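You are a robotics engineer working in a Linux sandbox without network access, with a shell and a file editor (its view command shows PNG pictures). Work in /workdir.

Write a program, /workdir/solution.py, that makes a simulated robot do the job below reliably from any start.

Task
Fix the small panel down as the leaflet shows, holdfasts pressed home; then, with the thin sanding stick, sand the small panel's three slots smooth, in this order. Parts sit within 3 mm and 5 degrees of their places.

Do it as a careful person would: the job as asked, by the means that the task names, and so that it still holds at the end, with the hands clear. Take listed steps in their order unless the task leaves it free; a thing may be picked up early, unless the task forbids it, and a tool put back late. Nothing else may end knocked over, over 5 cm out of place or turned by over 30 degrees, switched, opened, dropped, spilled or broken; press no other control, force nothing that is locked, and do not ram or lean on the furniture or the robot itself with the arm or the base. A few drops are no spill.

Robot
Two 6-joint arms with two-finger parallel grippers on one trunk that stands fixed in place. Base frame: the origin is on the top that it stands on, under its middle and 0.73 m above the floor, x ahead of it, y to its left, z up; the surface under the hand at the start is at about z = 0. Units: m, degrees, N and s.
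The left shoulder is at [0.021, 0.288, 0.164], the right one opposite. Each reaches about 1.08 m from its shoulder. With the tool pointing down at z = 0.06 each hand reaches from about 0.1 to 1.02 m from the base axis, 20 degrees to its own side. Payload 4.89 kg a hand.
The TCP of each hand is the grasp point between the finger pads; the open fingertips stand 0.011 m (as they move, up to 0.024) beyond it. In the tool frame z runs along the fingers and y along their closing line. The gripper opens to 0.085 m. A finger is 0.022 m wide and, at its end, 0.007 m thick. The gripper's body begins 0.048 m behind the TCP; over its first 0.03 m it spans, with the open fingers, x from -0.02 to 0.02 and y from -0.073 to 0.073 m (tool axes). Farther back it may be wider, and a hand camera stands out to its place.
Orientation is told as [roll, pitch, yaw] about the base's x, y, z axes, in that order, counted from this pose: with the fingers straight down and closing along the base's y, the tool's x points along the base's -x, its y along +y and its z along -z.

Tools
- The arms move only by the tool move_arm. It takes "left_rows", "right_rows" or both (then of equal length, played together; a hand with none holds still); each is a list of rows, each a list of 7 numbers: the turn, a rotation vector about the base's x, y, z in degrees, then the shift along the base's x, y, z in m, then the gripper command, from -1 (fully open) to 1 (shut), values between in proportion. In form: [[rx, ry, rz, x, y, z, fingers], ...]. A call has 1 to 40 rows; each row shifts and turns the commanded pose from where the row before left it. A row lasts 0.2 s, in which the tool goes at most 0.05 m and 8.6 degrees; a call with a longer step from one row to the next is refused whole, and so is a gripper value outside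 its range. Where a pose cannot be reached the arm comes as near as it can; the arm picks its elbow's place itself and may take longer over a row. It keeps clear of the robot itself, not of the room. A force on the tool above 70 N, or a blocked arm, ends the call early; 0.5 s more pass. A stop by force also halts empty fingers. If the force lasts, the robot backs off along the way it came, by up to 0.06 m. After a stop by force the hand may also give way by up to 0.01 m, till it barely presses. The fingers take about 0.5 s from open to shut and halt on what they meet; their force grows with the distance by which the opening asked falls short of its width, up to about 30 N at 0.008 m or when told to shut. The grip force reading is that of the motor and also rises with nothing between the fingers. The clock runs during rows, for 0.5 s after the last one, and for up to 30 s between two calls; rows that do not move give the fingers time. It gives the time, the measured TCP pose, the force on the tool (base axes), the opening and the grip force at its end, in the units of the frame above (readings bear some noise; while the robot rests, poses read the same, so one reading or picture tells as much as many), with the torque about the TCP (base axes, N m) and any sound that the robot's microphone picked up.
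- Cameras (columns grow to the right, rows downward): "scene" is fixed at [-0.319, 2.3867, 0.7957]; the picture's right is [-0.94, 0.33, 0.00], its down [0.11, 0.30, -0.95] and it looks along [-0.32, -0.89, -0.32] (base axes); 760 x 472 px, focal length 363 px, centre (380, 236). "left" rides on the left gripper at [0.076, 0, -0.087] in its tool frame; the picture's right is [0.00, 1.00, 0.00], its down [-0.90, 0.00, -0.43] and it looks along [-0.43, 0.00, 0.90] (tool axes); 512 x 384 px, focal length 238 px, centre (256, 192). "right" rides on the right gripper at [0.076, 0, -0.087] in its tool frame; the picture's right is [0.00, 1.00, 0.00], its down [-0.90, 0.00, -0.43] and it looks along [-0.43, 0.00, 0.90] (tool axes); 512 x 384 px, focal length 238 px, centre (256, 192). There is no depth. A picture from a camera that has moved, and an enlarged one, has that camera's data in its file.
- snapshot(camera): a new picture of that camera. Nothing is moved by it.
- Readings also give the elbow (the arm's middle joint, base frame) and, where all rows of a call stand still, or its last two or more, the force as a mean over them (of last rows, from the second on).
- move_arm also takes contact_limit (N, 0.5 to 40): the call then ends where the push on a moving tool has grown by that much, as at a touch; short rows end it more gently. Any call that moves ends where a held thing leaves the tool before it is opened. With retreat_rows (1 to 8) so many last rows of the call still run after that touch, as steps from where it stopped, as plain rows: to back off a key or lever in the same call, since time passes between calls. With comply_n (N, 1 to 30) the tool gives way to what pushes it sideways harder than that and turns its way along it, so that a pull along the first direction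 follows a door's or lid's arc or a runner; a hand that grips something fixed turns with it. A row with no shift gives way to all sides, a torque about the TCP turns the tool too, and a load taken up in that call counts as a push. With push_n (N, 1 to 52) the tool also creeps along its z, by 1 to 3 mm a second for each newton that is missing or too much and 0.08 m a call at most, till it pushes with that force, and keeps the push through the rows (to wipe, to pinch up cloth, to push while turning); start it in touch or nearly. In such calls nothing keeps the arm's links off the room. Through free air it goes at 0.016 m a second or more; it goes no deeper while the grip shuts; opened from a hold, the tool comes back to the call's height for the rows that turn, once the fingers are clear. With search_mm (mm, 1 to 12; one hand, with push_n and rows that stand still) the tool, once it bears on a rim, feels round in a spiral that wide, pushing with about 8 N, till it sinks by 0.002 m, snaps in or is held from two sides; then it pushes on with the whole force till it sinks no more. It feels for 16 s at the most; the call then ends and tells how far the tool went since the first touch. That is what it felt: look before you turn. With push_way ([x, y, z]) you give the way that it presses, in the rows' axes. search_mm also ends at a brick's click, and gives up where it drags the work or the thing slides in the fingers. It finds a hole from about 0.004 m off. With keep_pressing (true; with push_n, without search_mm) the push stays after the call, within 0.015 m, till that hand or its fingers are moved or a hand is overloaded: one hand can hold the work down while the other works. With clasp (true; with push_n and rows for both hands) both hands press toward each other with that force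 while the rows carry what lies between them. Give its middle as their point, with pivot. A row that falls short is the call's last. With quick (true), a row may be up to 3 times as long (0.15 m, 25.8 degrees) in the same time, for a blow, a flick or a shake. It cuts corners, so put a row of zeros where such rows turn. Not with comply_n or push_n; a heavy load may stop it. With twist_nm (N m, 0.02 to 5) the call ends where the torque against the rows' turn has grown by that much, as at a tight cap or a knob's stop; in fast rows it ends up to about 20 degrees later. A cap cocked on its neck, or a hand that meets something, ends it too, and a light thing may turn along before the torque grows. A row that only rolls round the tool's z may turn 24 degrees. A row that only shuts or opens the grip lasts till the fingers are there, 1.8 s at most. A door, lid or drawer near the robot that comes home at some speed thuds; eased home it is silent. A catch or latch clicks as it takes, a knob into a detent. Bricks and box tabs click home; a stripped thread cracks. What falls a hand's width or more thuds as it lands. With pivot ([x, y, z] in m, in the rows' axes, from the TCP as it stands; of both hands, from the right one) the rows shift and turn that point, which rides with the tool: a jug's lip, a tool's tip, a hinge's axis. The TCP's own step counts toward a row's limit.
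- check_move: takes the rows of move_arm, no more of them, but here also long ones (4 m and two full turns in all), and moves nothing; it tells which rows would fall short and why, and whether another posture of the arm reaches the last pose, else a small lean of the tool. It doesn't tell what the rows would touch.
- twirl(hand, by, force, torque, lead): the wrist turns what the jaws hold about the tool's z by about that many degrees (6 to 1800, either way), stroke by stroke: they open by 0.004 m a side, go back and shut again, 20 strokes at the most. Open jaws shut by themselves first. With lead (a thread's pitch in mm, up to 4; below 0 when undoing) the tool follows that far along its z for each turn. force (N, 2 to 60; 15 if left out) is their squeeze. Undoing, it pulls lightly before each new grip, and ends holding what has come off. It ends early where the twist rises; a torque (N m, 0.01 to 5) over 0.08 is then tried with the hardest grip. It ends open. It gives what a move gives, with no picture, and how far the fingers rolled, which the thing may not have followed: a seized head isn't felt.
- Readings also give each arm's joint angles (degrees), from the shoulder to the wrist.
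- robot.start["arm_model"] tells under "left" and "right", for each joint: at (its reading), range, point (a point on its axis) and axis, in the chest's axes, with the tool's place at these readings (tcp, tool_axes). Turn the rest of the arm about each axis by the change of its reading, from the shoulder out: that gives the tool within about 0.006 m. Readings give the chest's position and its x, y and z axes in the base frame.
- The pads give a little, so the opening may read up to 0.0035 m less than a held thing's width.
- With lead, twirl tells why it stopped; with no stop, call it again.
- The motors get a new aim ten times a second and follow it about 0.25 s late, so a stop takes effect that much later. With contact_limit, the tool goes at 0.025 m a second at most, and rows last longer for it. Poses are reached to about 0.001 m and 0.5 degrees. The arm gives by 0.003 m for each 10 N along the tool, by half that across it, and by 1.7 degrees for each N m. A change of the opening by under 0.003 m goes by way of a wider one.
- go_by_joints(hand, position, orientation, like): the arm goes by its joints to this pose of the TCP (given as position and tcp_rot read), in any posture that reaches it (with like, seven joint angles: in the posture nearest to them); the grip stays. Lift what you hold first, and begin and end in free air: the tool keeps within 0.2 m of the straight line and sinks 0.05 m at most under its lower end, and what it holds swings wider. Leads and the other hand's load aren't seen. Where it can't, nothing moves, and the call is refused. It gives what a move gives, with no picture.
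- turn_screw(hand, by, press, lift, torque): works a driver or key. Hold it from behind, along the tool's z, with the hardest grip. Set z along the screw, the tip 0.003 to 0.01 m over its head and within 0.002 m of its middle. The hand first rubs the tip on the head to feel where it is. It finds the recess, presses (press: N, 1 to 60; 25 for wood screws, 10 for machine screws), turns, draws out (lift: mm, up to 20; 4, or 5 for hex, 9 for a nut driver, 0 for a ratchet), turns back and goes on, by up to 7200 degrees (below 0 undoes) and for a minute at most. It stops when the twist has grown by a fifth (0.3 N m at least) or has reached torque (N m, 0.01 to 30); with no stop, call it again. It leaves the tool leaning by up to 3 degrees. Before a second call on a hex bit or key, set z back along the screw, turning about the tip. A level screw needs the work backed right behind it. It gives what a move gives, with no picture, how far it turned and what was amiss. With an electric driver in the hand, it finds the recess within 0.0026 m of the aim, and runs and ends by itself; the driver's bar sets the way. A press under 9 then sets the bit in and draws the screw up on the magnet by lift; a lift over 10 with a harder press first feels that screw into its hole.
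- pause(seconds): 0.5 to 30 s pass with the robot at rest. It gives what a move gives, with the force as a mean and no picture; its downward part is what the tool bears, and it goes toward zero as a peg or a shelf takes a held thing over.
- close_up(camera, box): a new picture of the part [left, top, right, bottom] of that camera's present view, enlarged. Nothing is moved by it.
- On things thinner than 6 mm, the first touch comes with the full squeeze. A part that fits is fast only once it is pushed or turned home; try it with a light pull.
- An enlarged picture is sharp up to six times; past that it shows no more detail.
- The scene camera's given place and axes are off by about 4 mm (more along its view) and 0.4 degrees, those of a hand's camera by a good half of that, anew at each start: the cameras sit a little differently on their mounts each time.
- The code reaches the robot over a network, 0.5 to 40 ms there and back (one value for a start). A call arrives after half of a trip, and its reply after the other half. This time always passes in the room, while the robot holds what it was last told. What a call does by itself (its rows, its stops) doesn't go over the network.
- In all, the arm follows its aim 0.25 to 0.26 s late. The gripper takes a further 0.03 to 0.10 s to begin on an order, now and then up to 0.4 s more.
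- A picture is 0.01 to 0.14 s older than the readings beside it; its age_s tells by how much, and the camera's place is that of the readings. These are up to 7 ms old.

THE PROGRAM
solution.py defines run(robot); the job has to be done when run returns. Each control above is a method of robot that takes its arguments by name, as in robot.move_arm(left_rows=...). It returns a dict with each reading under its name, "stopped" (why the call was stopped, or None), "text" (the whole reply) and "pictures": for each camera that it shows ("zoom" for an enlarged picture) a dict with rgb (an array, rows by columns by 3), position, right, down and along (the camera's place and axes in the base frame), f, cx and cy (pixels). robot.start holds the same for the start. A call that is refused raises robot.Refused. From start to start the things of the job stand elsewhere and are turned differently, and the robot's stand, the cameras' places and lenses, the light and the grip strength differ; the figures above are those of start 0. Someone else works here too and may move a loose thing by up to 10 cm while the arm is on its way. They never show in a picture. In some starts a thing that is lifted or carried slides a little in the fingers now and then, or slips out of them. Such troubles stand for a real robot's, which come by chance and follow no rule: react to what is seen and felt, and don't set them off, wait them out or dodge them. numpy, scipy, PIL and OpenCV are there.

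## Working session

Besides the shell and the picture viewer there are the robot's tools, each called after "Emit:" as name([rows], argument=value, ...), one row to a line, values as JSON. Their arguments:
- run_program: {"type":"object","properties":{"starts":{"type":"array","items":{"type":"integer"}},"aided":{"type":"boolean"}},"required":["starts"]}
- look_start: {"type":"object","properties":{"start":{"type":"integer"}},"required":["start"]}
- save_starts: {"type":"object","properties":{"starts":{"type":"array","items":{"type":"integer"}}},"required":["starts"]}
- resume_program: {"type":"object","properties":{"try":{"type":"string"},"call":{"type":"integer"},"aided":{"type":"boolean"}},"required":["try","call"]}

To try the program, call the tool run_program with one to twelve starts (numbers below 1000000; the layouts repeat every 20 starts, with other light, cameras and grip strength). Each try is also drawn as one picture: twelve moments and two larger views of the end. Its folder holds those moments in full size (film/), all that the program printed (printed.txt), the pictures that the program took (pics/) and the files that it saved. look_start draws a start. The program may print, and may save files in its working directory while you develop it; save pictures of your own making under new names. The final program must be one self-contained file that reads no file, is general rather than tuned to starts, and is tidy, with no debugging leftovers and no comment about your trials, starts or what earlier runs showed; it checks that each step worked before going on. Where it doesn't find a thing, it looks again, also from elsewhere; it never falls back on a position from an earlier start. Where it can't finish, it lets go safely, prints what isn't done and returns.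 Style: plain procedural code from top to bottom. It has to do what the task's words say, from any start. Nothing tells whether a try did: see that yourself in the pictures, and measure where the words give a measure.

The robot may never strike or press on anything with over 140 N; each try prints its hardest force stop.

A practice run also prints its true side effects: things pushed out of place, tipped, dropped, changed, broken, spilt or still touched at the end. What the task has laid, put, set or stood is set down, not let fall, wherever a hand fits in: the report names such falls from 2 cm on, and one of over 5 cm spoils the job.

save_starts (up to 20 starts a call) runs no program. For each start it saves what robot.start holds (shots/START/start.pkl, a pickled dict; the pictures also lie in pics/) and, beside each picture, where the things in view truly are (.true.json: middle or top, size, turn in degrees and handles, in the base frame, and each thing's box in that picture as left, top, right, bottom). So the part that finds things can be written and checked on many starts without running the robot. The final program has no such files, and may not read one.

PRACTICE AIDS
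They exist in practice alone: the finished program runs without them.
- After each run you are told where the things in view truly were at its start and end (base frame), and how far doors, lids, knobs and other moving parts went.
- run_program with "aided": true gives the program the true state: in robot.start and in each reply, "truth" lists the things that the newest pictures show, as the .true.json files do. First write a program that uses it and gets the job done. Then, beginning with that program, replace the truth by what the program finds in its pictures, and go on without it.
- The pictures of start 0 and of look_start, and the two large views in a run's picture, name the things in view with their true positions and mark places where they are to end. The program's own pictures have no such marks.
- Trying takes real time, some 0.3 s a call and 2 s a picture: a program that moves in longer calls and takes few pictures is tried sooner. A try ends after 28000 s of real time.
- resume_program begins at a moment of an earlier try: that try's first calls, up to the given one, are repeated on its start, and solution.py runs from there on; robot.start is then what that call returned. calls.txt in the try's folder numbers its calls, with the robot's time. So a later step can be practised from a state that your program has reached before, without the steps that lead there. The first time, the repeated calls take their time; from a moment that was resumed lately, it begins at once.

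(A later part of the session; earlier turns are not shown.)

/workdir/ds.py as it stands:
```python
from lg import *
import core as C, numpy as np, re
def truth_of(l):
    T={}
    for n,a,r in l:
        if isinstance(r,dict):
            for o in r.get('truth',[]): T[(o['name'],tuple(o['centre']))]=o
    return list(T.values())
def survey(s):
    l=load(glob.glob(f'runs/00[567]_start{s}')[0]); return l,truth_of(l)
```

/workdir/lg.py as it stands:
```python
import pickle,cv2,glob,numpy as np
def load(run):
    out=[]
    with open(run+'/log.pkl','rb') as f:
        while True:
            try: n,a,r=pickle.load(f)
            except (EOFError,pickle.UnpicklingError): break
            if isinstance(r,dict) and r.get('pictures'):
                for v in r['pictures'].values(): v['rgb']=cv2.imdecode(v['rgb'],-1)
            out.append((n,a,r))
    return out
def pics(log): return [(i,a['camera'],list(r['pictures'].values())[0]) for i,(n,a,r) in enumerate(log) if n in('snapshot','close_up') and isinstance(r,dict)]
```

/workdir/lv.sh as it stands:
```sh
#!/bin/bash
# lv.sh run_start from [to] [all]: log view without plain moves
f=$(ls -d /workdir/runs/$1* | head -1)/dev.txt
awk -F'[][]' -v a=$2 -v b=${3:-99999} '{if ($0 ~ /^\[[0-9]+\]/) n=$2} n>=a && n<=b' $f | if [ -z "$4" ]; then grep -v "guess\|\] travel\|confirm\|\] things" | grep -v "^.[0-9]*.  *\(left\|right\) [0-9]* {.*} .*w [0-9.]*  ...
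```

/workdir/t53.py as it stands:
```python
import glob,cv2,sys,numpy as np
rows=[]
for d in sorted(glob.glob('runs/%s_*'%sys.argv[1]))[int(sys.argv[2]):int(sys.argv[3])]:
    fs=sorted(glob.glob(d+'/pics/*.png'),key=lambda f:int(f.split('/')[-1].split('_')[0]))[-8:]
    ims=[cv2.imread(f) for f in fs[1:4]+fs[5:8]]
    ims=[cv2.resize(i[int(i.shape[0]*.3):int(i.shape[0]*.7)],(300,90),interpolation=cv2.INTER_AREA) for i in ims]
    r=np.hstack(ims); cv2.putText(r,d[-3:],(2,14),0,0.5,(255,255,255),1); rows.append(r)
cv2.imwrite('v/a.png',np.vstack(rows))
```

```bash
cd /workdir && awk '{print $4}' runs/031_start315/calls.txt | sort | uniq -c; awk 'NF>4' runs/031_start315/calls.txt | head; awk 'NR>1{printf "%s:%s:%.1f ", $1, substr($4,1,2), $2-p} {p=$2}' runs/031_start315/calls.txt | cut -d' ' -f235-375; python3 - <<'EOF'
from off import *
import glob
for run,i in (('027_start40',347),('028_start34',554),('028_start30',511),('028_start30',607)):
    l=load('runs/'+run)
    for k in range(i-1,i+3):
        n,a,r=l[k]
        if n=='move_arm':
            h='left' if 'left_rows' in a else 'right'
            print(run,k,{x:y for x,y in a.items() if 'rows' not in x},np.round(np.sum(a[h+'_rows'],0),4),r['clock'],r[h+'_position'],r[h+'_tcp_rot'],r[h+'_contact_force'],r[h+'_wrist_torque'],[x for x in r['text'].split('\n') if not x.startswith(('clock','left','right','chest'))])
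EOF
```

```text
    127 check_move
     51 close_up
    305 move_arm
     35 snapshot
236:mo:1.1 237:sn:0.0 238:cl:0.0 239:mo:1.3 240:mo:1.1 241:ch:0.1 242:mo:2.0 243:mo:1.9 244:ch:0.0 245:mo:2.5 246:cl:0.0 247:cl:0.1 248:mo:1.6 249:ch:0.0 250:mo:1.5 251:mo:1.2 252:mo:1.0 253:mo:1.2 254:ch:0.0 255:mo:1.3 256:mo:2.5 257:mo:1.3 258:mo:1.5 259:ch:0.1 260:mo:2.5 261:mo:1.5 262:ch:0.0 263:mo:0.9 264:mo:1.5 265:ch:0.0 266:mo:2.5 267:cl:0.0 268:cl:0.0 269:ch:0.4 270:mo:2.9 271:ch:0.2 272:mo:5.4 273:cl:0.0 274:ch:0.1 275:mo:1.5 276:cl:0.0 277:mo:2.2 278:mo:1.1 279:mo:1.1 280:mo:1.1 281:mo:1.2 282:ch:0.0 283:mo:4.9 284:mo:1.1 285:mo:1.1 286:mo:1.1 287:mo:1.1 288:sn:0.0 289:mo:1.3 290:ch:0.1 291:mo:1.5 292:ch:0.6 293:mo:3.8 294:ch:0.2 295:mo:6.4 296:sn:0.0 297:cl:0.0 298:mo:1.9 299:mo:1.1 300:mo:1.1 301:mo:1.1 302:mo:1.1 303:ch:0.0 304:mo:4.6 305:mo:1.1 306:mo:1.1 307:mo:1.1 308:mo:1.1 309:mo:1.5 310:mo:1.5 311:ch:0.0 312:mo:2.5 313:mo:1.7 314:sn:0.0 315:cl:0.1 316:ch:0.2 317:mo:3.9 318:ch:0.2 319:mo:6.6 320:ch:0.0 321:mo:1.9 322:ch:0.1 323:mo:4.2 324:mo:1.1 325:sn:0.0 326:cl:0.0 327:ch:0.2 328:mo:1.1 329:mo:1.1 330:sn:0.0 331:cl:0.0 332:mo:1.3 333:mo:1.1 334:mo:1.1 335:mo:1.1 336:ch:0.0 337:mo:1.3 338:mo:1.1 339:mo:1.1 340:mo:1.1 341:mo:1.1 342:ch:0.0 343:mo:2.7 344:ch:0.0 345:mo:2.0 346:mo:1.9 347:ch:0.0 348:mo:2.5 349:cl:0.1 350:cl:0.0 351:mo:1.7 352:ch:0.0 353:mo:1.5 354:mo:1.1 355:mo:1.1 356:mo:1.1 357:ch:0.0 358:mo:1.4 359:mo:2.5 360:mo:1.3 361:mo:1.7 362:ch:0.0 363:mo:2.5 364:mo:1.7 365:ch:0.0 366:mo:1.0 367:mo:1.5 368:ch:0.0 369:mo:2.5 370:cl:0.0 371:cl:0.0 372:ch:0.5 373:mo:4.0 374:ch:0.1 375:mo:4.4 376:cl:0.0
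027_start40 346 {'contact_limit': 4.0} [ 0.5008  0.096   0.2909  0.0008  0.0003 -0.0202  7.    ] 488.8 [0.4116, 0.1953, 0.153] [0.0, -0.2, -0.6] [-0.2, 0.3, 0.1] [0.02, -0.01, -0.01] ['heard: snap', "stopped in row 5 (left hand): the force on the tool changed by as much as was asked; the commanded pose now lies on the row's line, as far along as the tool got"]
027_start40 347 {'push_n': 30} [ 0.  0.  0.  0.  0.  0. 10.] 491.3 [0.4121, 0.1951, 0.1523] [0.2, -0.2, -0.2] [-8.1, 2.5, 29.2] [0.02, 0.11, 0.04] []
027_start40 349 {} [0.    0.    0.    0.    0.    0.015 4.   ] 492.2 [0.4124, 0.195, 0.1524] [0.2, -0.2, -0.2] [0.6, -0.5, 1.5] [0.02, -0.01, 0.0] ['stops so far: 1, the hardest at 70 N', 'stopped in row 2 (left hand): the force on the tool passed its limit at 70 N (the readings are from after the stop); the commanded pose is now the measured one']
028_start34 553 {'contact_limit': 4.0} [-0.0002 -0.1     0.1717  0.0016  0.0002 -0.0202  7.    ] 828.0 [0.4139, -0.0021, 0.153] [0.0, 0.1, -0.2] [0.1, 0.1, -0.4] [0.01, 0.02, -0.02] ['heard: snap', "stopped in row 5 (right hand): the force on the tool changed by as much as was asked; the commanded pose now lies on the row's line, as far along as the tool got"]
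028_start34 554 {'push_n': 30} [ 0.  0.  0.  0.  0.  0. 10.] 830.6 [0.414, -0.0021, 0.1523] [0.0, -0.2, -0.1] [-6.2, -5.1, 30.8] [-0.12, 0.05, -0.01] []
028_start34 556 {} [0.    0.    0.    0.    0.    0.015 4.   ] 831.5 [0.4141, -0.0021, 0.1524] [0.0, -0.1, -0.1] [-0.4, -0.4, 2.3] [-0.02, 0.02, -0.01] ['stops so far: 1, the hardest at 70 N', 'stopped in row 2 (right hand): the force on the tool passed its limit at 70 N (the readings are from after the stop); the commanded pose is now the measured one']
028_start30 510 {'contact_limit': 4.0} [-0.1009 -0.0991  0.019   0.0004 -0.     -0.0199  6.    ] 719.9 [0.4164, 0.1957, 0.1524] [0.1, 0.1, -0.5] [-0.6, 0.4, 0.9] [-0.01, 0.02, -0.02] ["stopped in row 4 (left hand): the force on the tool changed by as much as was asked; the commanded pose now lies on the row's line, as far along as the tool got"]
028_start30 511 {'push_n': 30} [ 0.  0.  0.  0.  0.  0. 10.] 722.5 [0.4164, 0.1956, 0.1523] [0.0, -0.1, -0.5] [-7.3, 6.2, 31.8] [0.12, 0.2, -0.01] []
028_start30 513 {} [0.    0.    0.    0.    0.    0.015 4.   ] 723.8 [0.4156, 0.1956, 0.1558] [-0.4, -0.1, -0.5] [0.2, 0.6, 0.1] [0.02, 0.0, 0.01] []
028_start30 606 {'contact_limit': 4.0} [ 0.2    -0.002   0.0516 -0.0002 -0.0007 -0.0188  6.    ] 842.1 [0.4162, -0.0015, 0.1523] [0.1, 0.0, -0.6] [-0.5, 0.2, 1.5] [0.04, 0.0, 0.02] ["stopped in row 4 (left hand): the force on the tool changed by as much as was asked; the commanded pose now lies on the row's line, as far along as the tool got"]
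028_start30 607 {'push_n': 30} [ 0.  0.  0.  0.  0.  0. 10.] 844.6 [0.4162, -0.0016, 0.1522] [0.1, -0.2, -0.6] [-6.2, 4.8, 28.3] [0.16, 0.13, 0.0] []
028_start30 609 {} [0.    0.    0.    0.    0.    0.015 4.   ] 845.9 [0.4169, -0.0009, 0.153] [0.1, 0.0, -0.6] [0.6, -0.5, -0.3] [-0.03, 0.01, -0.02] []
```

```bash
cd /workdir && awk 'NR>1{printf "%s:%s%.1f ", $1, substr($4,1,2), $2-p} {p=$2}' runs/031_start315/calls.txt | tr ' ' '\n' | grep -v ":ch" | sed 's/:mo/:/' | tr '\n' ' ' | fold -w 220; echo; ./lv.sh 029_start215 0 | grep "STEP\|lay down\|lowered\|pushed\|before clos" | cut -c1-50 | tr '\n' ';'
```

```text
2:1.5 3:1.3 4:1.3 6:2.5 8:2.8 9:sn0.0 11:2.9 12:sn0.0 14:2.6 15:sn0.0 17:3.5 19:1.8 20:sn0.0 22:2.4 23:sn0.0 25:2.6 26:sn0.0 28:2.9 29:sn0.1 31:4.2 32:cl0.0 34:3.6 35:cl0.0 37:3.1 38:cl0.0 40:4.2 42:3.4 43:cl0.0 45:3.1 4
6:cl0.0 48:3.6 49:cl0.0 51:4.8 53:3.6 54:cl0.0 55:1.6 56:1.1 57:1.2 59:4.5 60:1.1 61:sn0.0 62:1.6 64:1.1 65:sn0.0 67:6.5 68:sn0.0 70:1.1 71:1.1 72:1.1 73:1.1 75:2.2 76:1.9 77:2.0 79:2.5 80:1.5 81:cl0.0 83:6.6 84:cl0.1 85
:1.6 87:1.1 88:1.1 89:1.1 90:1.1 92:4.7 93:1.1 94:1.1 95:1.2 96:1.1 97:sn0.0 98:1.5 100:1.1 101:sn0.0 103:5.3 104:sn0.0 106:1.1 107:1.1 109:2.2 110:1.9 111:2.5 113:2.5 114:1.5 115:cl0.0 117:5.0 119:3.6 120:cl0.0 122:1.5 
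123:cl0.1 124:2.1 125:1.1 126:1.1 127:1.1 128:1.1 130:4.9 131:1.1 132:1.1 133:1.1 134:1.1 135:sn0.0 136:1.8 138:1.5 140:4.2 142:2.8 143:1.5 145:2.5 147:5.0 148:sn0.0 149:1.6 150:1.1 151:1.1 152:1.1 153:1.1 155:4.5 156:1.
2 157:1.1 158:1.1 159:1.1 160:sn0.0 161:1.6 163:1.5 164:sn0.0 166:4.1 167:sn0.0 169:1.1 171:2.1 172:1.9 173:1.9 175:2.5 176:1.5 177:sn0.0 179:3.8 181:2.9 182:cl0.0 184:1.5 185:cl0.0 186:2.2 188:1.3 189:1.1 190:1.2 191:1.
1 193:4.7 194:1.1 195:sn0.0 196:1.6 198:1.5 200:5.1 202:6.4 203:sn0.0 204:cl0.1 205:2.2 206:1.1 207:1.1 208:1.1 209:1.2 211:4.5 212:1.1 213:1.1 214:1.7 215:1.5 217:2.5 218:1.6 219:sn0.0 220:cl0.0 222:4.1 224:6.9 226:1.9 
228:5.4 229:1.1 230:sn0.0 231:cl0.0 233:1.1 234:1.2 235:1.1 236:1.1 237:sn0.0 238:cl0.0 239:1.3 240:1.1 242:2.0 243:1.9 245:2.5 246:cl0.0 247:cl0.1 248:1.6 250:1.5 251:1.2 252:1.0 253:1.2 255:1.3 256:2.5 257:1.3 258:1.5 
260:2.5 261:1.5 263:0.9 264:1.5 266:2.5 267:cl0.0 268:cl0.0 270:2.9 272:5.4 273:cl0.0 275:1.5 276:cl0.0 277:2.2 278:1.1 279:1.1 280:1.1 281:1.2 283:4.9 284:1.1 285:1.1 286:1.1 287:1.1 288:sn0.0 289:1.3 291:1.5 293:3.8 29
5:6.4 296:sn0.0 297:cl0.0 298:1.9 299:1.1 300:1.1 301:1.1 302:1.1 304:4.6 305:1.1 306:1.1 307:1.1 308:1.1 309:1.5 310:1.5 312:2.5 313:1.7 314:sn0.0 315:cl0.1 317:3.9 319:6.6 321:1.9 323:4.2 324:1.1 325:sn0.0 326:cl0.0 32
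8:1.1 329:1.1 330:sn0.0 331:cl0.0 332:1.3 333:1.1 334:1.1 335:1.1 337:1.3 338:1.1 339:1.1 340:1.1 341:1.1 343:2.7 345:2.0 346:1.9 348:2.5 349:cl0.1 350:cl0.0 351:1.7 353:1.5 354:1.1 355:1.1 356:1.1 358:1.4 359:2.5 360:1.
3 361:1.7 363:2.5 364:1.7 366:1.0 367:1.5 369:2.5 370:cl0.0 371:cl0.0 373:4.0 375:4.4 376:cl0.0 378:1.5 379:cl0.1 380:1.8 381:1.1 382:1.1 383:1.1 384:1.1 386:4.6 387:1.0 388:1.2 389:1.1 390:1.1 391:sn0.0 392:1.6 394:1.9 
396:4.3 398:4.2 399:sn0.0 400:cl0.0 401:1.3 402:1.1 403:1.1 404:1.1 406:4.1 408:1.7 409:1.8 410:8.5 411:8.5 412:8.5 414:2.3 415:1.7 416:8.6 417:8.5 418:8.5 420:1.7 422:2.3 424:2.1 425:sn0.0 426:cl0.1 427:1.2 428:1.1 429:
1.1 430:1.1 432:4.1 434:1.5 435:1.7 436:8.5 437:8.5 438:8.6 440:2.3 441:1.7 442:8.5 443:8.5 444:8.5 446:1.8 448:2.3 450:2.1 451:sn0.0 452:cl0.0 453:1.2 454:1.2 455:1.1 456:1.1 458:4.1 460:1.5 461:1.7 462:8.5 463:8.5 464:
8.6 466:2.3 467:1.7 468:8.5 469:8.5 470:8.5 472:1.6 474:2.3 476:4.2 478:3.6 480:4.3 481:cl0.0 482:cl0.1 483:sn0.1 484:cl0.0 486:1.3 487:1.1 488:sn0.0 489:cl0.1 490:1.2 491:1.1 492:1.1 493:1.1 495:2.8 496:1.5 498:2.5 499:
cl0.1 500:cl0.0 502:3.4 504:2.7 505:cl0.0 506:cl0.1 507:cl0.1 508:cl0.0 510:3.8 512:4.5 513:cl0.0 514:cl0.1 515:cl0.1 516:cl0.0 518:4.6 
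[49] STEP 'set_part', 'block',;[66] before closing 0.94;[78] lowered [ 0.1856, -0.136 , 0.0107], [-0.0001,;[79] pushed [ 0.1856, -0.136 , 0.0107], [-0.0001, ;[84] STEP 'set_part', 'block',;[99] before closing 0.97;[113] lowered [ 0.1736, 0.183 , -0.0552], [-0.0005;[114] pushed [ 0.0679, 0.4826, -0.1859], [-0.0006,;[119] STEP 'move_aside', ['holdfast'],;[136] before closing 0.93;[139] lay down [ 0.36 -0.16 0.01];[146] STEP 'set_part', 'panel',;[161] before closing 0.75;[175] lowered [0.2853, 0.0675, 0.3904], [-0.001 , ;[176] pushed [ 0.3855, -0.0323, 0.3906], [-0.0006,;[181] STEP 'set_holdfast', ;[197] before closing 0.82;[247] lowered [-0.0706, 0.0838, -0.1209], [0.0002,;[273] STEP 'set_holdfast', ;[288] before closing 0.82;[339] lowered [ 0.1289, -0.024 , -0.1049], [0.0003;[365] STEP 'sand', ;[385] before closing 0.82;[488] lowered [-0.022 , -0.1388, 0.0452], [0.0001,;[493] STEP 'inspect', ;[509] STEP None;
```

```bash
cd /workdir && cmp solution.py final_030.py && echo same && wc solution.py && python3 t53.py 031 0 12 && ls -la v/a.png && ls
```

```text
same
 1955 11932 95532 solution.py
-rw-r--r-- 1 agent agent 2024465 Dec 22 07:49 v/a.png
base.py
blk.sh
build.sh
core.py
dbg.py
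dev
ds.py
e1.py
e10.py
e11.py
e12.py
e13.py
e14.py
e15.py
e16.py
e17.py
e18.py
e19.py
e2.py
e20.py
e21.py
e22.py
e23.py
e24.py
e25.py
e26.py
e27.py
e28.py
e29.py
e3.py
e30.py
e31.py
e32.py
e33.py
e34.py
e35.py
e36.py
e37.py
e38.py
e39.py
e4.py
e5.py
e6.py
e7.py
e8.py
e9.py
fake.py
final_030.py
lg.py
lv.sh
mont.py
o1.txt
o2.txt
obs.pkl
off.py
pics
plan.py
pm.py
pv.py
rect.py
runs
sh.py
shots
solution.py
src
src_old1
src_old10
src_old2
src_old3
src_old4
src_old5
src_old6
src_old7
src_old8
src_old9
start0
state.sh
sub.py
sv.py
t10.py
t11.py
t12.py
t13.py
t14.py
t15.py
t16.py
t17.py
t18.py
t19.py
t2.py
t20.py
t21.py
t22.py
t23.py
t24.py
t25.py
t26.py
t27.py
t28.py
t29.py
t3.py
t30.py
t31.py
t32.py
t33.py
t34.py
t35.py
t36.py
t37.py
t38.py
t39.py
t4.py
t40.py
t41.py
t42.py
t43.py
t44.py
t45.py
t46.py
t47.py
t48.py
t49.py
t5.py
t50.py
t51.py
t52.py
t53.py
t6.py
t7.py
t8.py
t9.py
th.py
tr.sh
v
vw.py
```

```bash
cd /workdir && sed -n 1,420p solution.py
```

```text
"""Fix the small panel down on the base board as the leaflet shows, then sand its three slots.

Poses are 4 x 4 matrices in the base frame; lengths are in metres, angles in degrees.
"""
import itertools
from contextlib import suppress

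import cv2
import numpy as np
from scipy.ndimage import gaussian_filter, gaussian_filter1d, map_coordinates, maximum_filter, uniform_filter1d
from scipy.optimize import least_squares
from scipy.spatial import ConvexHull
from scipy.spatial.transform import Rotation

HANDS = ("left", "right")
SIDE = {"left": 1, "right": -1}
OTHER = {"left": "right", "right": "left"}
S = {}  # what the program knows: robot, newest readings, camera mounts, things, loads


# ---------------------------------------------------------------- poses

def shift(x=0.0, y=0.0, z=0.0):
    pose = np.eye(4)
    pose[:3, 3] = x, y, z
    return pose


def turn(x=0.0, y=0.0, z=0.0):
    """Pose for a rotation vector in degrees."""
    pose = np.eye(4)
    pose[:3, :3] = Rotation.from_rotvec([x, y, z], degrees=True).as_matrix()
    return pose


def inverse(pose):
    return np.linalg.inv(pose)


def apply(pose, points):
    return np.asarray(points, float) @ pose[:3, :3].T + pose[:3, 3]


def unit(vector):
    return np.asarray(vector, float) / np.linalg.norm(vector)


def heading(pose):
    return np.degrees(np.arctan2(pose[1, 0], pose[0, 0]))


def difference(a, b):
    """Rotation vector and shift, in base axes, that lead from pose a to pose b."""
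    return Rotation.from_matrix(b[:3, :3] @ a[:3, :3].T).as_rotvec(degrees=True), b[:3, 3] - a[:3, 3]


def apart(a, b):
    """Distance and angle between two poses."""
    angle, way = difference(a, b)
    return np.linalg.norm(way), np.linalg.norm(angle)


DOWN = turn(y=180)  # fingers straight down, closing along y
GOLDEN_ANGLE = np.pi * (3 - np.sqrt(5))  # in radians; steps of it spread points evenly round a centre


# ---------------------------------------------------------------- shapes, as lists of convex parts

def box(xs, ys, zs):
    return np.array(list(itertools.product(xs, ys, zs)), float)


def rod(start, end, radius, end_radius=None):
    start, end = np.array(start, float), np.array(end, float)
    along = unit(end - start)
    across = unit(np.cross(along, [0, 1, 0]))
    angles = np.arange(16)[:, None] * np.pi / 8
    ring = np.cos(angles) * across + np.sin(angles) * np.cross(along, across)
    return np.vstack([start + radius * ring, end + (end_radius or radius) * ring])


# The board's frame lies in its top, x pointing away from the robot. Blocks and panel have their
# origin in the middle of their underside; a holdfast and the stick at their lower tip.
BOARD_HEIGHT, BLOCK_HEIGHT, PANEL_HEIGHT, STAND_HEIGHT = 0.025, 0.05, 0.02, 0.05
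PINS = [(x, y) for x in (-0.07, 0.03) for y in (-0.109, 0.109)]
SCREWS = [(x, y) for x in (-0.105, 0.105) for y in (-0.155, 0.155)]
HOLES = [(0.0818, -0.099), (0.0818, 0.099)]
WORK_X = -0.02
SLOTS, SLOT_HALF_WIDTH = (-0.066, 0.0, 0.066), 0.011
SHANK_LENGTH, SHANK_RADIUS, PAD_HEIGHT = 0.123, 0.0065, 0.091
HOOK = np.array([(0, 0, 0.1135), (-0.016, 0, 0.115), (-0.031, 0, 0.1095), (-0.04, 0, 0.098)])
BALANCE = {"holdfast": 0.072, "stick": 0.108}  # they balance about this far from their tips
STICK_LENGTH, PAPER_LENGTH, PAPER_RADIUS = 0.2, 0.09, 0.0067
STAND_HOLES = [(-0.075, 0.012), (0.0, 0.012), (0.07, 0.012)]

PARTS = {
    "board": [box((-0.12, 0.12), (-0.17, 0.17), (-BOARD_HEIGHT, 0))]
             + [rod((x, y, 0), (x, y, 0.02), 0.006) for x, y in PINS],
    "block": [box((-0.08, 0.08), (-0.028, 0.028), (0, BLOCK_HEIGHT)),
              np.vstack([box((-0.042, 0.042), (0.012, 0.028), (BLOCK_HEIGHT, 0.059)),
                         box((-0.039, 0.039), (0.0155, 0.0245), (0.064,))])],
    "panel": [box((s * 0.0425, s * 0.0805), (-0.135, 0.135), (0, PANEL_HEIGHT)) for s in (-1, 1)]
             + [box((s * 0.0495, s * 0.0735), (-0.159, 0.159), (0.005, 0.015)) for s in (-1, 1)]
             + [box((-0.0425, 0.0425), (y - 0.022, y + 0.022), (0, PANEL_HEIGHT))
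                for y in (-0.099, -0.033, 0.033, 0.099)],
    "holdfast": [np.vstack([rod((0, 0, 0), (0, 0, 0.004), 0.0045, SHANK_RADIUS),
                            rod((0, 0, 0.12), (0, 0, SHANK_LENGTH), SHANK_RADIUS, 0.0045)]),
                 *[rod(start, end, 0.005) for start, end in zip(HOOK, HOOK[1:])],
                 box((-0.053, -0.029), (-0.01, 0.01), (PAD_HEIGHT, PAD_HEIGHT + 0.005))],
    "stick": [box((-0.009, 0.009), (-0.0075, 0.0075), (PAPER_LENGTH, STICK_LENGTH)),
              rod((0, 0, 0), (0, 0, PAPER_LENGTH), PAPER_RADIUS)],
    "stand": [box((-0.1, 0.1), (-0.045, 0.045), (0, STAND_HEIGHT))],
    "leaflet": [np.vstack([box((-0.0965, 0.0965), (-0.21, 0.21), (0,)), box((0.057,), (-0.21, 0.21), (0.265,))])],
}
FACES = {kind: [np.unique(ConvexHull(part).equations.round(6), axis=0) for part in parts]
         for kind, parts in PARTS.items()}


def kind_of(name):
    return name.split()[0]


def depth_outside(kind, points):
    """How far points, in a thing's own frame, lie outside it."""
    return np.min([(points @ faces[:, :3].T + faces[:, 3]).max(-1) for faces in FACES[kind]], axis=0)


def skin(kind):
    """Points spread over a thing's surface, and some in its core."""
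    corners = np.vstack(PARTS[kind])
    axes = [np.linspace(a, b, int((b - a) / 0.012) + 2) for a, b in zip(corners.min(0), corners.max(0))]
    grid = box(*axes)
    shanks = [np.linspace(part[:16].mean(0), part[-16:].mean(0), 12) for part in PARTS[kind] if len(part) >= 32]
    return np.vstack([corners, grid[abs(depth_outside(kind, grid)) < 0.002],
                      [part.mean(0) for part in PARTS[kind]]] + shanks)


def top_face(pose):
    """The turn about a block's length, in quarters, that names its uppermost face: 0 if it stands upright."""
    return max((0, 90, 180, 270), key=lambda angle: (pose @ turn(x=angle))[2, 2])


SKIN = {kind: skin(kind) for kind in PARTS}


# ---------------------------------------------------------------- the robot's own shape

OPEN = 0.085
WALL_X = 0.745
WRIST = 0.242  # the wrist centre lies so far behind the TCP
PADDING = 0.02  # shoulder and forearm need this much more room than they seem to fill
CAMERA_AT = np.array([0.076, 0.0, -0.087])


def fingertip(width):
    """How far the fingertips stand beyond the TCP at this opening."""
    return np.sqrt(0.0575 ** 2 - (width / 2 - 0.0055) ** 2) - 0.033


def chain(start, end, radius, count):
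    return np.column_stack([np.linspace(start, end, count), np.full(count, radius)])


def balls_at(points):
    return np.column_stack([points, np.zeros(len(points))])


def gripper_balls(width):
    """Balls (x, y, z, radius) that fill the gripper, in the tool frame."""
    tip, half = fingertip(width), width / 2
    balls = [chain((0, 0, -0.115), (0, 0, -0.19), 0.04, 4), chain((0, -0.015, -0.071), (0, 0.015, -0.071), 0.023, 3),
             [[-0.042, 0, -0.102, 0.025], [0.081, 0, -0.098, 0.021], [0.052, 0, -0.115, 0.012]]]
    for s in (-1, 1):
        pad = s * (half + 0.004)
        balls += [chain((x, pad, tip - 0.004), (x, pad, tip - 0.034), 0.004, 6) for x in (-0.007, 0, 0.007)]
        balls += [chain((0, s * (half + 0.007), tip - 0.012), (0, s * (half + 0.007), tip - 0.034), 0.007, 3),
                  chain((0, s * (half + 0.016), tip - 0.05), (0, s * (0.046 + half / 4), -0.078), 0.017, 4),
                  chain((0, s * (half + 0.008), tip - 0.055), (0, s * 0.013, -0.078), 0.018, 3)]
    return np.vstack(balls)


def arm_plane(hand, position, along):
    """Wrist centre, the arm's forward and inward directions and the axis of its second wrist joint."""
    wrist = position - WRIST * along
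    out = (wrist - S["shoulder"][hand])[:2]
    bearing = np.arctan2(out[1], out[0]) + SIDE[hand] * np.arcsin(0.134 / max(np.linalg.norm(out), 0.135))
    forward = np.array([np.cos(bearing), np.sin(bearing), 0])
    inward = SIDE[hand] * np.array([np.sin(bearing), -np.cos(bearing), 0])
    return wrist, forward, inward, SIDE[hand] * unit(np.cross(inward, along))


def wrist_roll(hand, pose):
    """The last joint's angle at this tool pose."""
    axis = arm_plane(hand, pose[:3, 3], pose[:3, 2])[3]
    return SIDE[hand] * np.degrees(np.arctan2(-axis @ pose[:3, 1], -axis @ pose[:3, 0]))


def pose_with_roll(hand, position, along, roll):
    axis = arm_plane(hand, position, along)[3]
    pose = shift(*position)
    pose[:3, :3] = np.column_stack([-axis, np.cross(axis, along), along])
    return pose @ turn(z=-SIDE[hand] * roll)


def arm_balls(hand, pose, width, padding=PADDING):
    """Balls that fill the hand and forearm, balls that fill the rest, and whether the joints allow the pose."""
    along, shoulder = pose[:3, 2], S["shoulder"][hand]
    wrist, forward, inward, axis = arm_plane(hand, pose[:3, 3], along)
    second = wrist - 0.1 * axis
    first = second - 0.127 * inward
    out, up = (first - shoulder) @ forward, first[2] - shoulder[2]
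    bend = np.arccos(np.clip((out ** 2 + up ** 2 - 0.425 ** 2 - 0.392 ** 2) / (2 * 0.425 * 0.392), -1, 1))
    lean = np.arctan2(out, up) - np.arctan2(0.392 * np.sin(bend), 0.425 + 0.392 * np.cos(bend))
    elbow = shoulder + 0.425 * (np.sin(lean) * forward + [0, 0, np.cos(lean)])
    nod = np.degrees(lean + bend + np.arctan2(axis[2], axis @ forward))
    allowed = (15 < np.degrees(bend) < 157 and -60 < nod < 265 and -0.82 < along @ inward < 0.94
               and abs(wrist_roll(hand, pose)) < 173 and np.linalg.norm((wrist - shoulder)[:2]) > 0.19)
    gripper = gripper_balls(width)
    gripper[:, :3] = apply(pose, gripper[:, :3])
    outer = np.vstack([gripper, chain(wrist + 0.03 * along, wrist - 0.03 * along, 0.044, 3),
                       chain(second - 0.025 * axis, wrist, 0.043, 5), chain(first - 0.02 * inward, second, 0.044, 6),
                       chain(first, elbow, 0.042 + padding, 12)])
    cap = [[*(shoulder + 0.19 * inward + 0.04 * (np.cos(a) * forward + [0, 0, np.sin(a)])), 0.026]
           for a in np.arange(10) * np.pi / 5]
    inner = np.vstack([chain(shoulder * [1, 1, 0], shoulder, 0.07, 4), cap,
                       chain(shoulder, shoulder + 0.16 * inward, 0.064, 5), [[*shoulder + 0.138 * inward, 0.052 + padding]],
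                       chain(shoulder + 0.138 * inward, elbow + 0.138 * inward, 0.052, 11),
                       chain(elbow, elbow + 0.16 * inward, 0.06, 5)])
    return outer, inner, allowed


MAST = chain((0, 0, 0), (-0.04, 0, 0.9), 0.05, 20)


def gap(balls, others):
    return (np.linalg.norm(balls[:, None, :3] - others[:, :3], axis=2) - balls[:, 3:] - others[:, 3]).min()


def room_around(balls, ignore):
    """The least distance from these balls to the things on the bench and to the wall."""
    room = WALL_X - (balls[:, 0] + balls[:, 3]).max()
    for name, pose in S["things"].items():
        near = balls[np.linalg.norm(balls[:, :3] - pose[:3, 3], axis=1) < 0.45]
        if name not in ignore and len(near):
            room = min(room, (depth_outside(kind_of(name), apply(inverse(pose), near[:, :3])) - near[:, 3]).min())
    return room


def robot_balls(hand, padding=PADDING):
    return np.vstack(arm_balls(hand, tool_pose(hand), grip_width(hand), padding)[:2])


def clearance(hand, pose, width, ignore=(), load=None, other=None):
    """The least distance that an arm and its load (name, pose in the hand) would keep from everything.
    The places of fingers and load are known better than the arm's, so their distances count for more."""
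    outer, inner, allowed = arm_balls(hand, pose, width)
    if not allowed:
        return -1.0
    other = robot_balls(OTHER[hand]) if other is None else other
    fingers, bulky = outer[outer[:, 3] < 0.01], outer[outer[:, 3] > 0.01]
    room = min(3 * room_around(fingers, ignore), room_around(bulky, ignore), (bulky[:, 2] - bulky[:, 3]).min(),
               0.006 + 8 * (fingers[:, 2] - fingers[:, 3]).min(),
               gap(bulky[:-12], inner) - 0.01, gap(bulky, MAST) - 0.01, gap(np.vstack([bulky, inner]), other) - 0.01)
    if load:
        points = balls_at(apply(pose @ load[1], SKIN[kind_of(load[0])]))
        room = min(room, 2 * room_around(points, ignore), 2 * points[:, 2].min(),
                   gap(points[::3], np.vstack([inner, MAST, other[other[:, 3] > 0.01]])) - 0.01)
    return room


# ---------------------------------------------------------------- moving

class Trouble(Exception):
    """A step did not go as it should."""


def call(control, **arguments):
    try:
        reply = getattr(S["robot"], control)(**arguments)
    except S["robot"].Refused as why:
        raise Trouble(f"the robot refused a call: {why}")
    if "left_position" in reply:
        S["now"] = reply
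    return reply


def tool_pose(hand):
    pose = shift(*S["now"][hand + "_position"])
    pose[:3, :3] = Rotation.from_euler("xyz", S["now"][hand + "_tcp_rot"], degrees=True).as_matrix()
    return pose @ DOWN


def load_pose(hand):
    return tool_pose(hand) @ S["load"][hand][1]


def grip_width(hand):
    return S["now"][hand + "_grip_width"]


def rows_through(hand, start, poses):
    fingers = 1 - S["opening"][hand] / (OPEN / 2)
    return [[*map(float, np.concatenate(difference(a, b))), fingers] for a, b in zip([start] + poses, poses)]


def play(hand, poses, rest=0, **options):
    """Takes the tool through these poses, one row each, then rests for some rows."""
    rows = rows_through(hand, tool_pose(hand), poses + poses[-1:] * rest)
    for first in range(0, len(rows), 40):
        reply = call("move_arm", **{hand + "_rows": rows[first:first + 40]}, **options)
        if reply["stopped"]:
            break
    return reply


def line(start, goal, step=0.02):
    """Poses along the straight way from start to goal."""
    angle, way = difference(start, goal)
    count = int(max(np.linalg.norm(way) / step, np.linalg.norm(angle) / 5)) + 1
    return [shift(*(start[:3, 3] + way * t)) @ turn(*(angle * t)) @ shift(*-start[:3, 3]) @ start
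            for t in np.arange(1, count + 1) / count]


def sweep(hand, start, goal):
    """Poses along the straight way from start to goal, with the wrist turning within its range."""
    rolls = wrist_roll(hand, start), wrist_roll(hand, goal)
    count = int(max(np.divide(apart(start, goal), (0.035, 7.5)).max(), abs(rolls[0] - rolls[1]) / 7.5)) + 1
    while count < 200:
        poses = [pose_with_roll(hand, (1 - t) * start[:3, 3] + t * goal[:3, 3],
                                unit((1 - t) * start[:3, 2] + t * goal[:3, 2]), (1 - t) * rolls[0] + t * rolls[1])
                 for t in np.arange(1, count + 1) / count]
        excess = max(np.divide(apart(a, b), (0.035, 7.5)).max() for a, b in zip([start] + poses, poses))
        if excess <= 1:
            return poses
        count = int(count * excess) + 1
    return None


def within_reach(hand, poses):
    rows = rows_through(hand, tool_pose(hand), poses[::-(len(poses) // 40 + 1)][::-1])
    return hand + " hand would fall short" not in call("check_move", **{hand + "_rows": rows})


def go_straight(hand, goal, step, **options):
    """Takes the tool straight to the goal, if the arm can follow. Tells why it was stopped, if it was."""
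    poses = line(tool_pose(hand), goal, step)
    if apart(tool_pose(hand), goal)[0] > 0.005 and not within_reach(hand, poses):
        raise Trouble(f"the {hand} hand cannot reach that far")
    return play(hand, poses, rest=2, **options)["stopped"]


def straight(hand, goal, step=0.012):
    stopped = go_straight(hand, goal, step)
    if stopped:
        raise Trouble(f"the {hand} hand was stopped: {stopped}")


def guarded(hand, goal, limit=6.0, step=0.005):
    """Goes straight towards the goal until something is touched. Tells how much of the way was left then."""
    stopped = go_straight(hand, goal, step, contact_limit=limit)
    return apart(tool_pose(hand), goal)[0] if stopped else 0.0


def set_opening(hand, width):
    S["opening"][hand] = width
    play(hand, [tool_pose(hand)], rest=3)
    return grip_width(hand)


def settle(hand, goal):
    """A short straight move, corrected until the readings agree with the goal."""
    for _ in range(4):
        if "leant on" in S["now"]["text"]:
            raise Trouble(f"the {hand} arm has touched something")
        straight(hand, goal, 0.02)
        if np.less(apart(tool_pose(hand), goal), (0.0005, 0.25)).all():
            break


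def raised(pose, height):
    return shift(z=max(height - pose[2, 3], 0)) @ pose


def way_out(pose, is_free):
    """A pose close by that can be reached from this one, and from which the hand can rise."""
    for distance, rise, bearing in [(0, 0, 0), *itertools.product((0.04, 0.08, 0.13), (0.03, 0.005), (0, 1, -1, 2, -2, 4))]:
        out = shift(distance * np.cos(bearing * np.pi / 4), distance * np.sin(bearing * np.pi / 4), rise) @ pose
        if is_free(line(pose, out) + line(out, raised(out, 0.24), 0.03)):
            return out
    return pose


def routes(hand, start, goal, is_free):
    """Ways from start to goal, the low and direct ones first."""
    roll = (wrist_roll(hand, start) + wrist_roll(hand, goal)) / 2
    middle = (start[1, 3] + goal[1, 3]) / 2
    first, last = way_out(start, is_free), way_out(goal, is_free)
    for via in (None, (0.34, middle), (0.42, middle), (0.38, start[1, 3]), (0.36, 0.3 * SIDE[hand]), (0.25, 0.0)):
        for height in (0, 0.1, 0.13, 0.16, 0.19, 0.22, 0.25, 0.28, 0.31, 0.35, 0.41):
            if 0 < height <= min(start[2, 3], goal[2, 3]):
                continue
            stops = [start, first, raised(first, height), raised(last, height), last, goal]
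            if via:
                place = np.array([*via, max(height, (start[2, 3] + goal[2, 3]) / 2)])
                stops.insert(3, pose_with_roll(hand, place, np.array([0, 0, -1.0]), roll))
            legs = [sweep(hand, a, b) for a, b in zip(stops, stops[1:]) if not np.allclose(a, b)]
            if None not in legs:
                yield sum(legs, []) or [goal]


def travel(hand, goal):
    """Takes a hand to a pose by a way that keeps clear of everything, slowly where there is little room."""
    start, other = tool_pose(hand), robot_balls(OTHER[hand])

    def room(pose):
        return clearance(hand, pose, grip_width(hand), load=S["load"][hand], other=other)

    def is_free(poses):
        """Near the two ends, the way need not be roomier than they are."""
        return all(room(pose) > min([margin] + [there - 0.003 + growth * apart(pose, end)[0] for end, there in ends])
```

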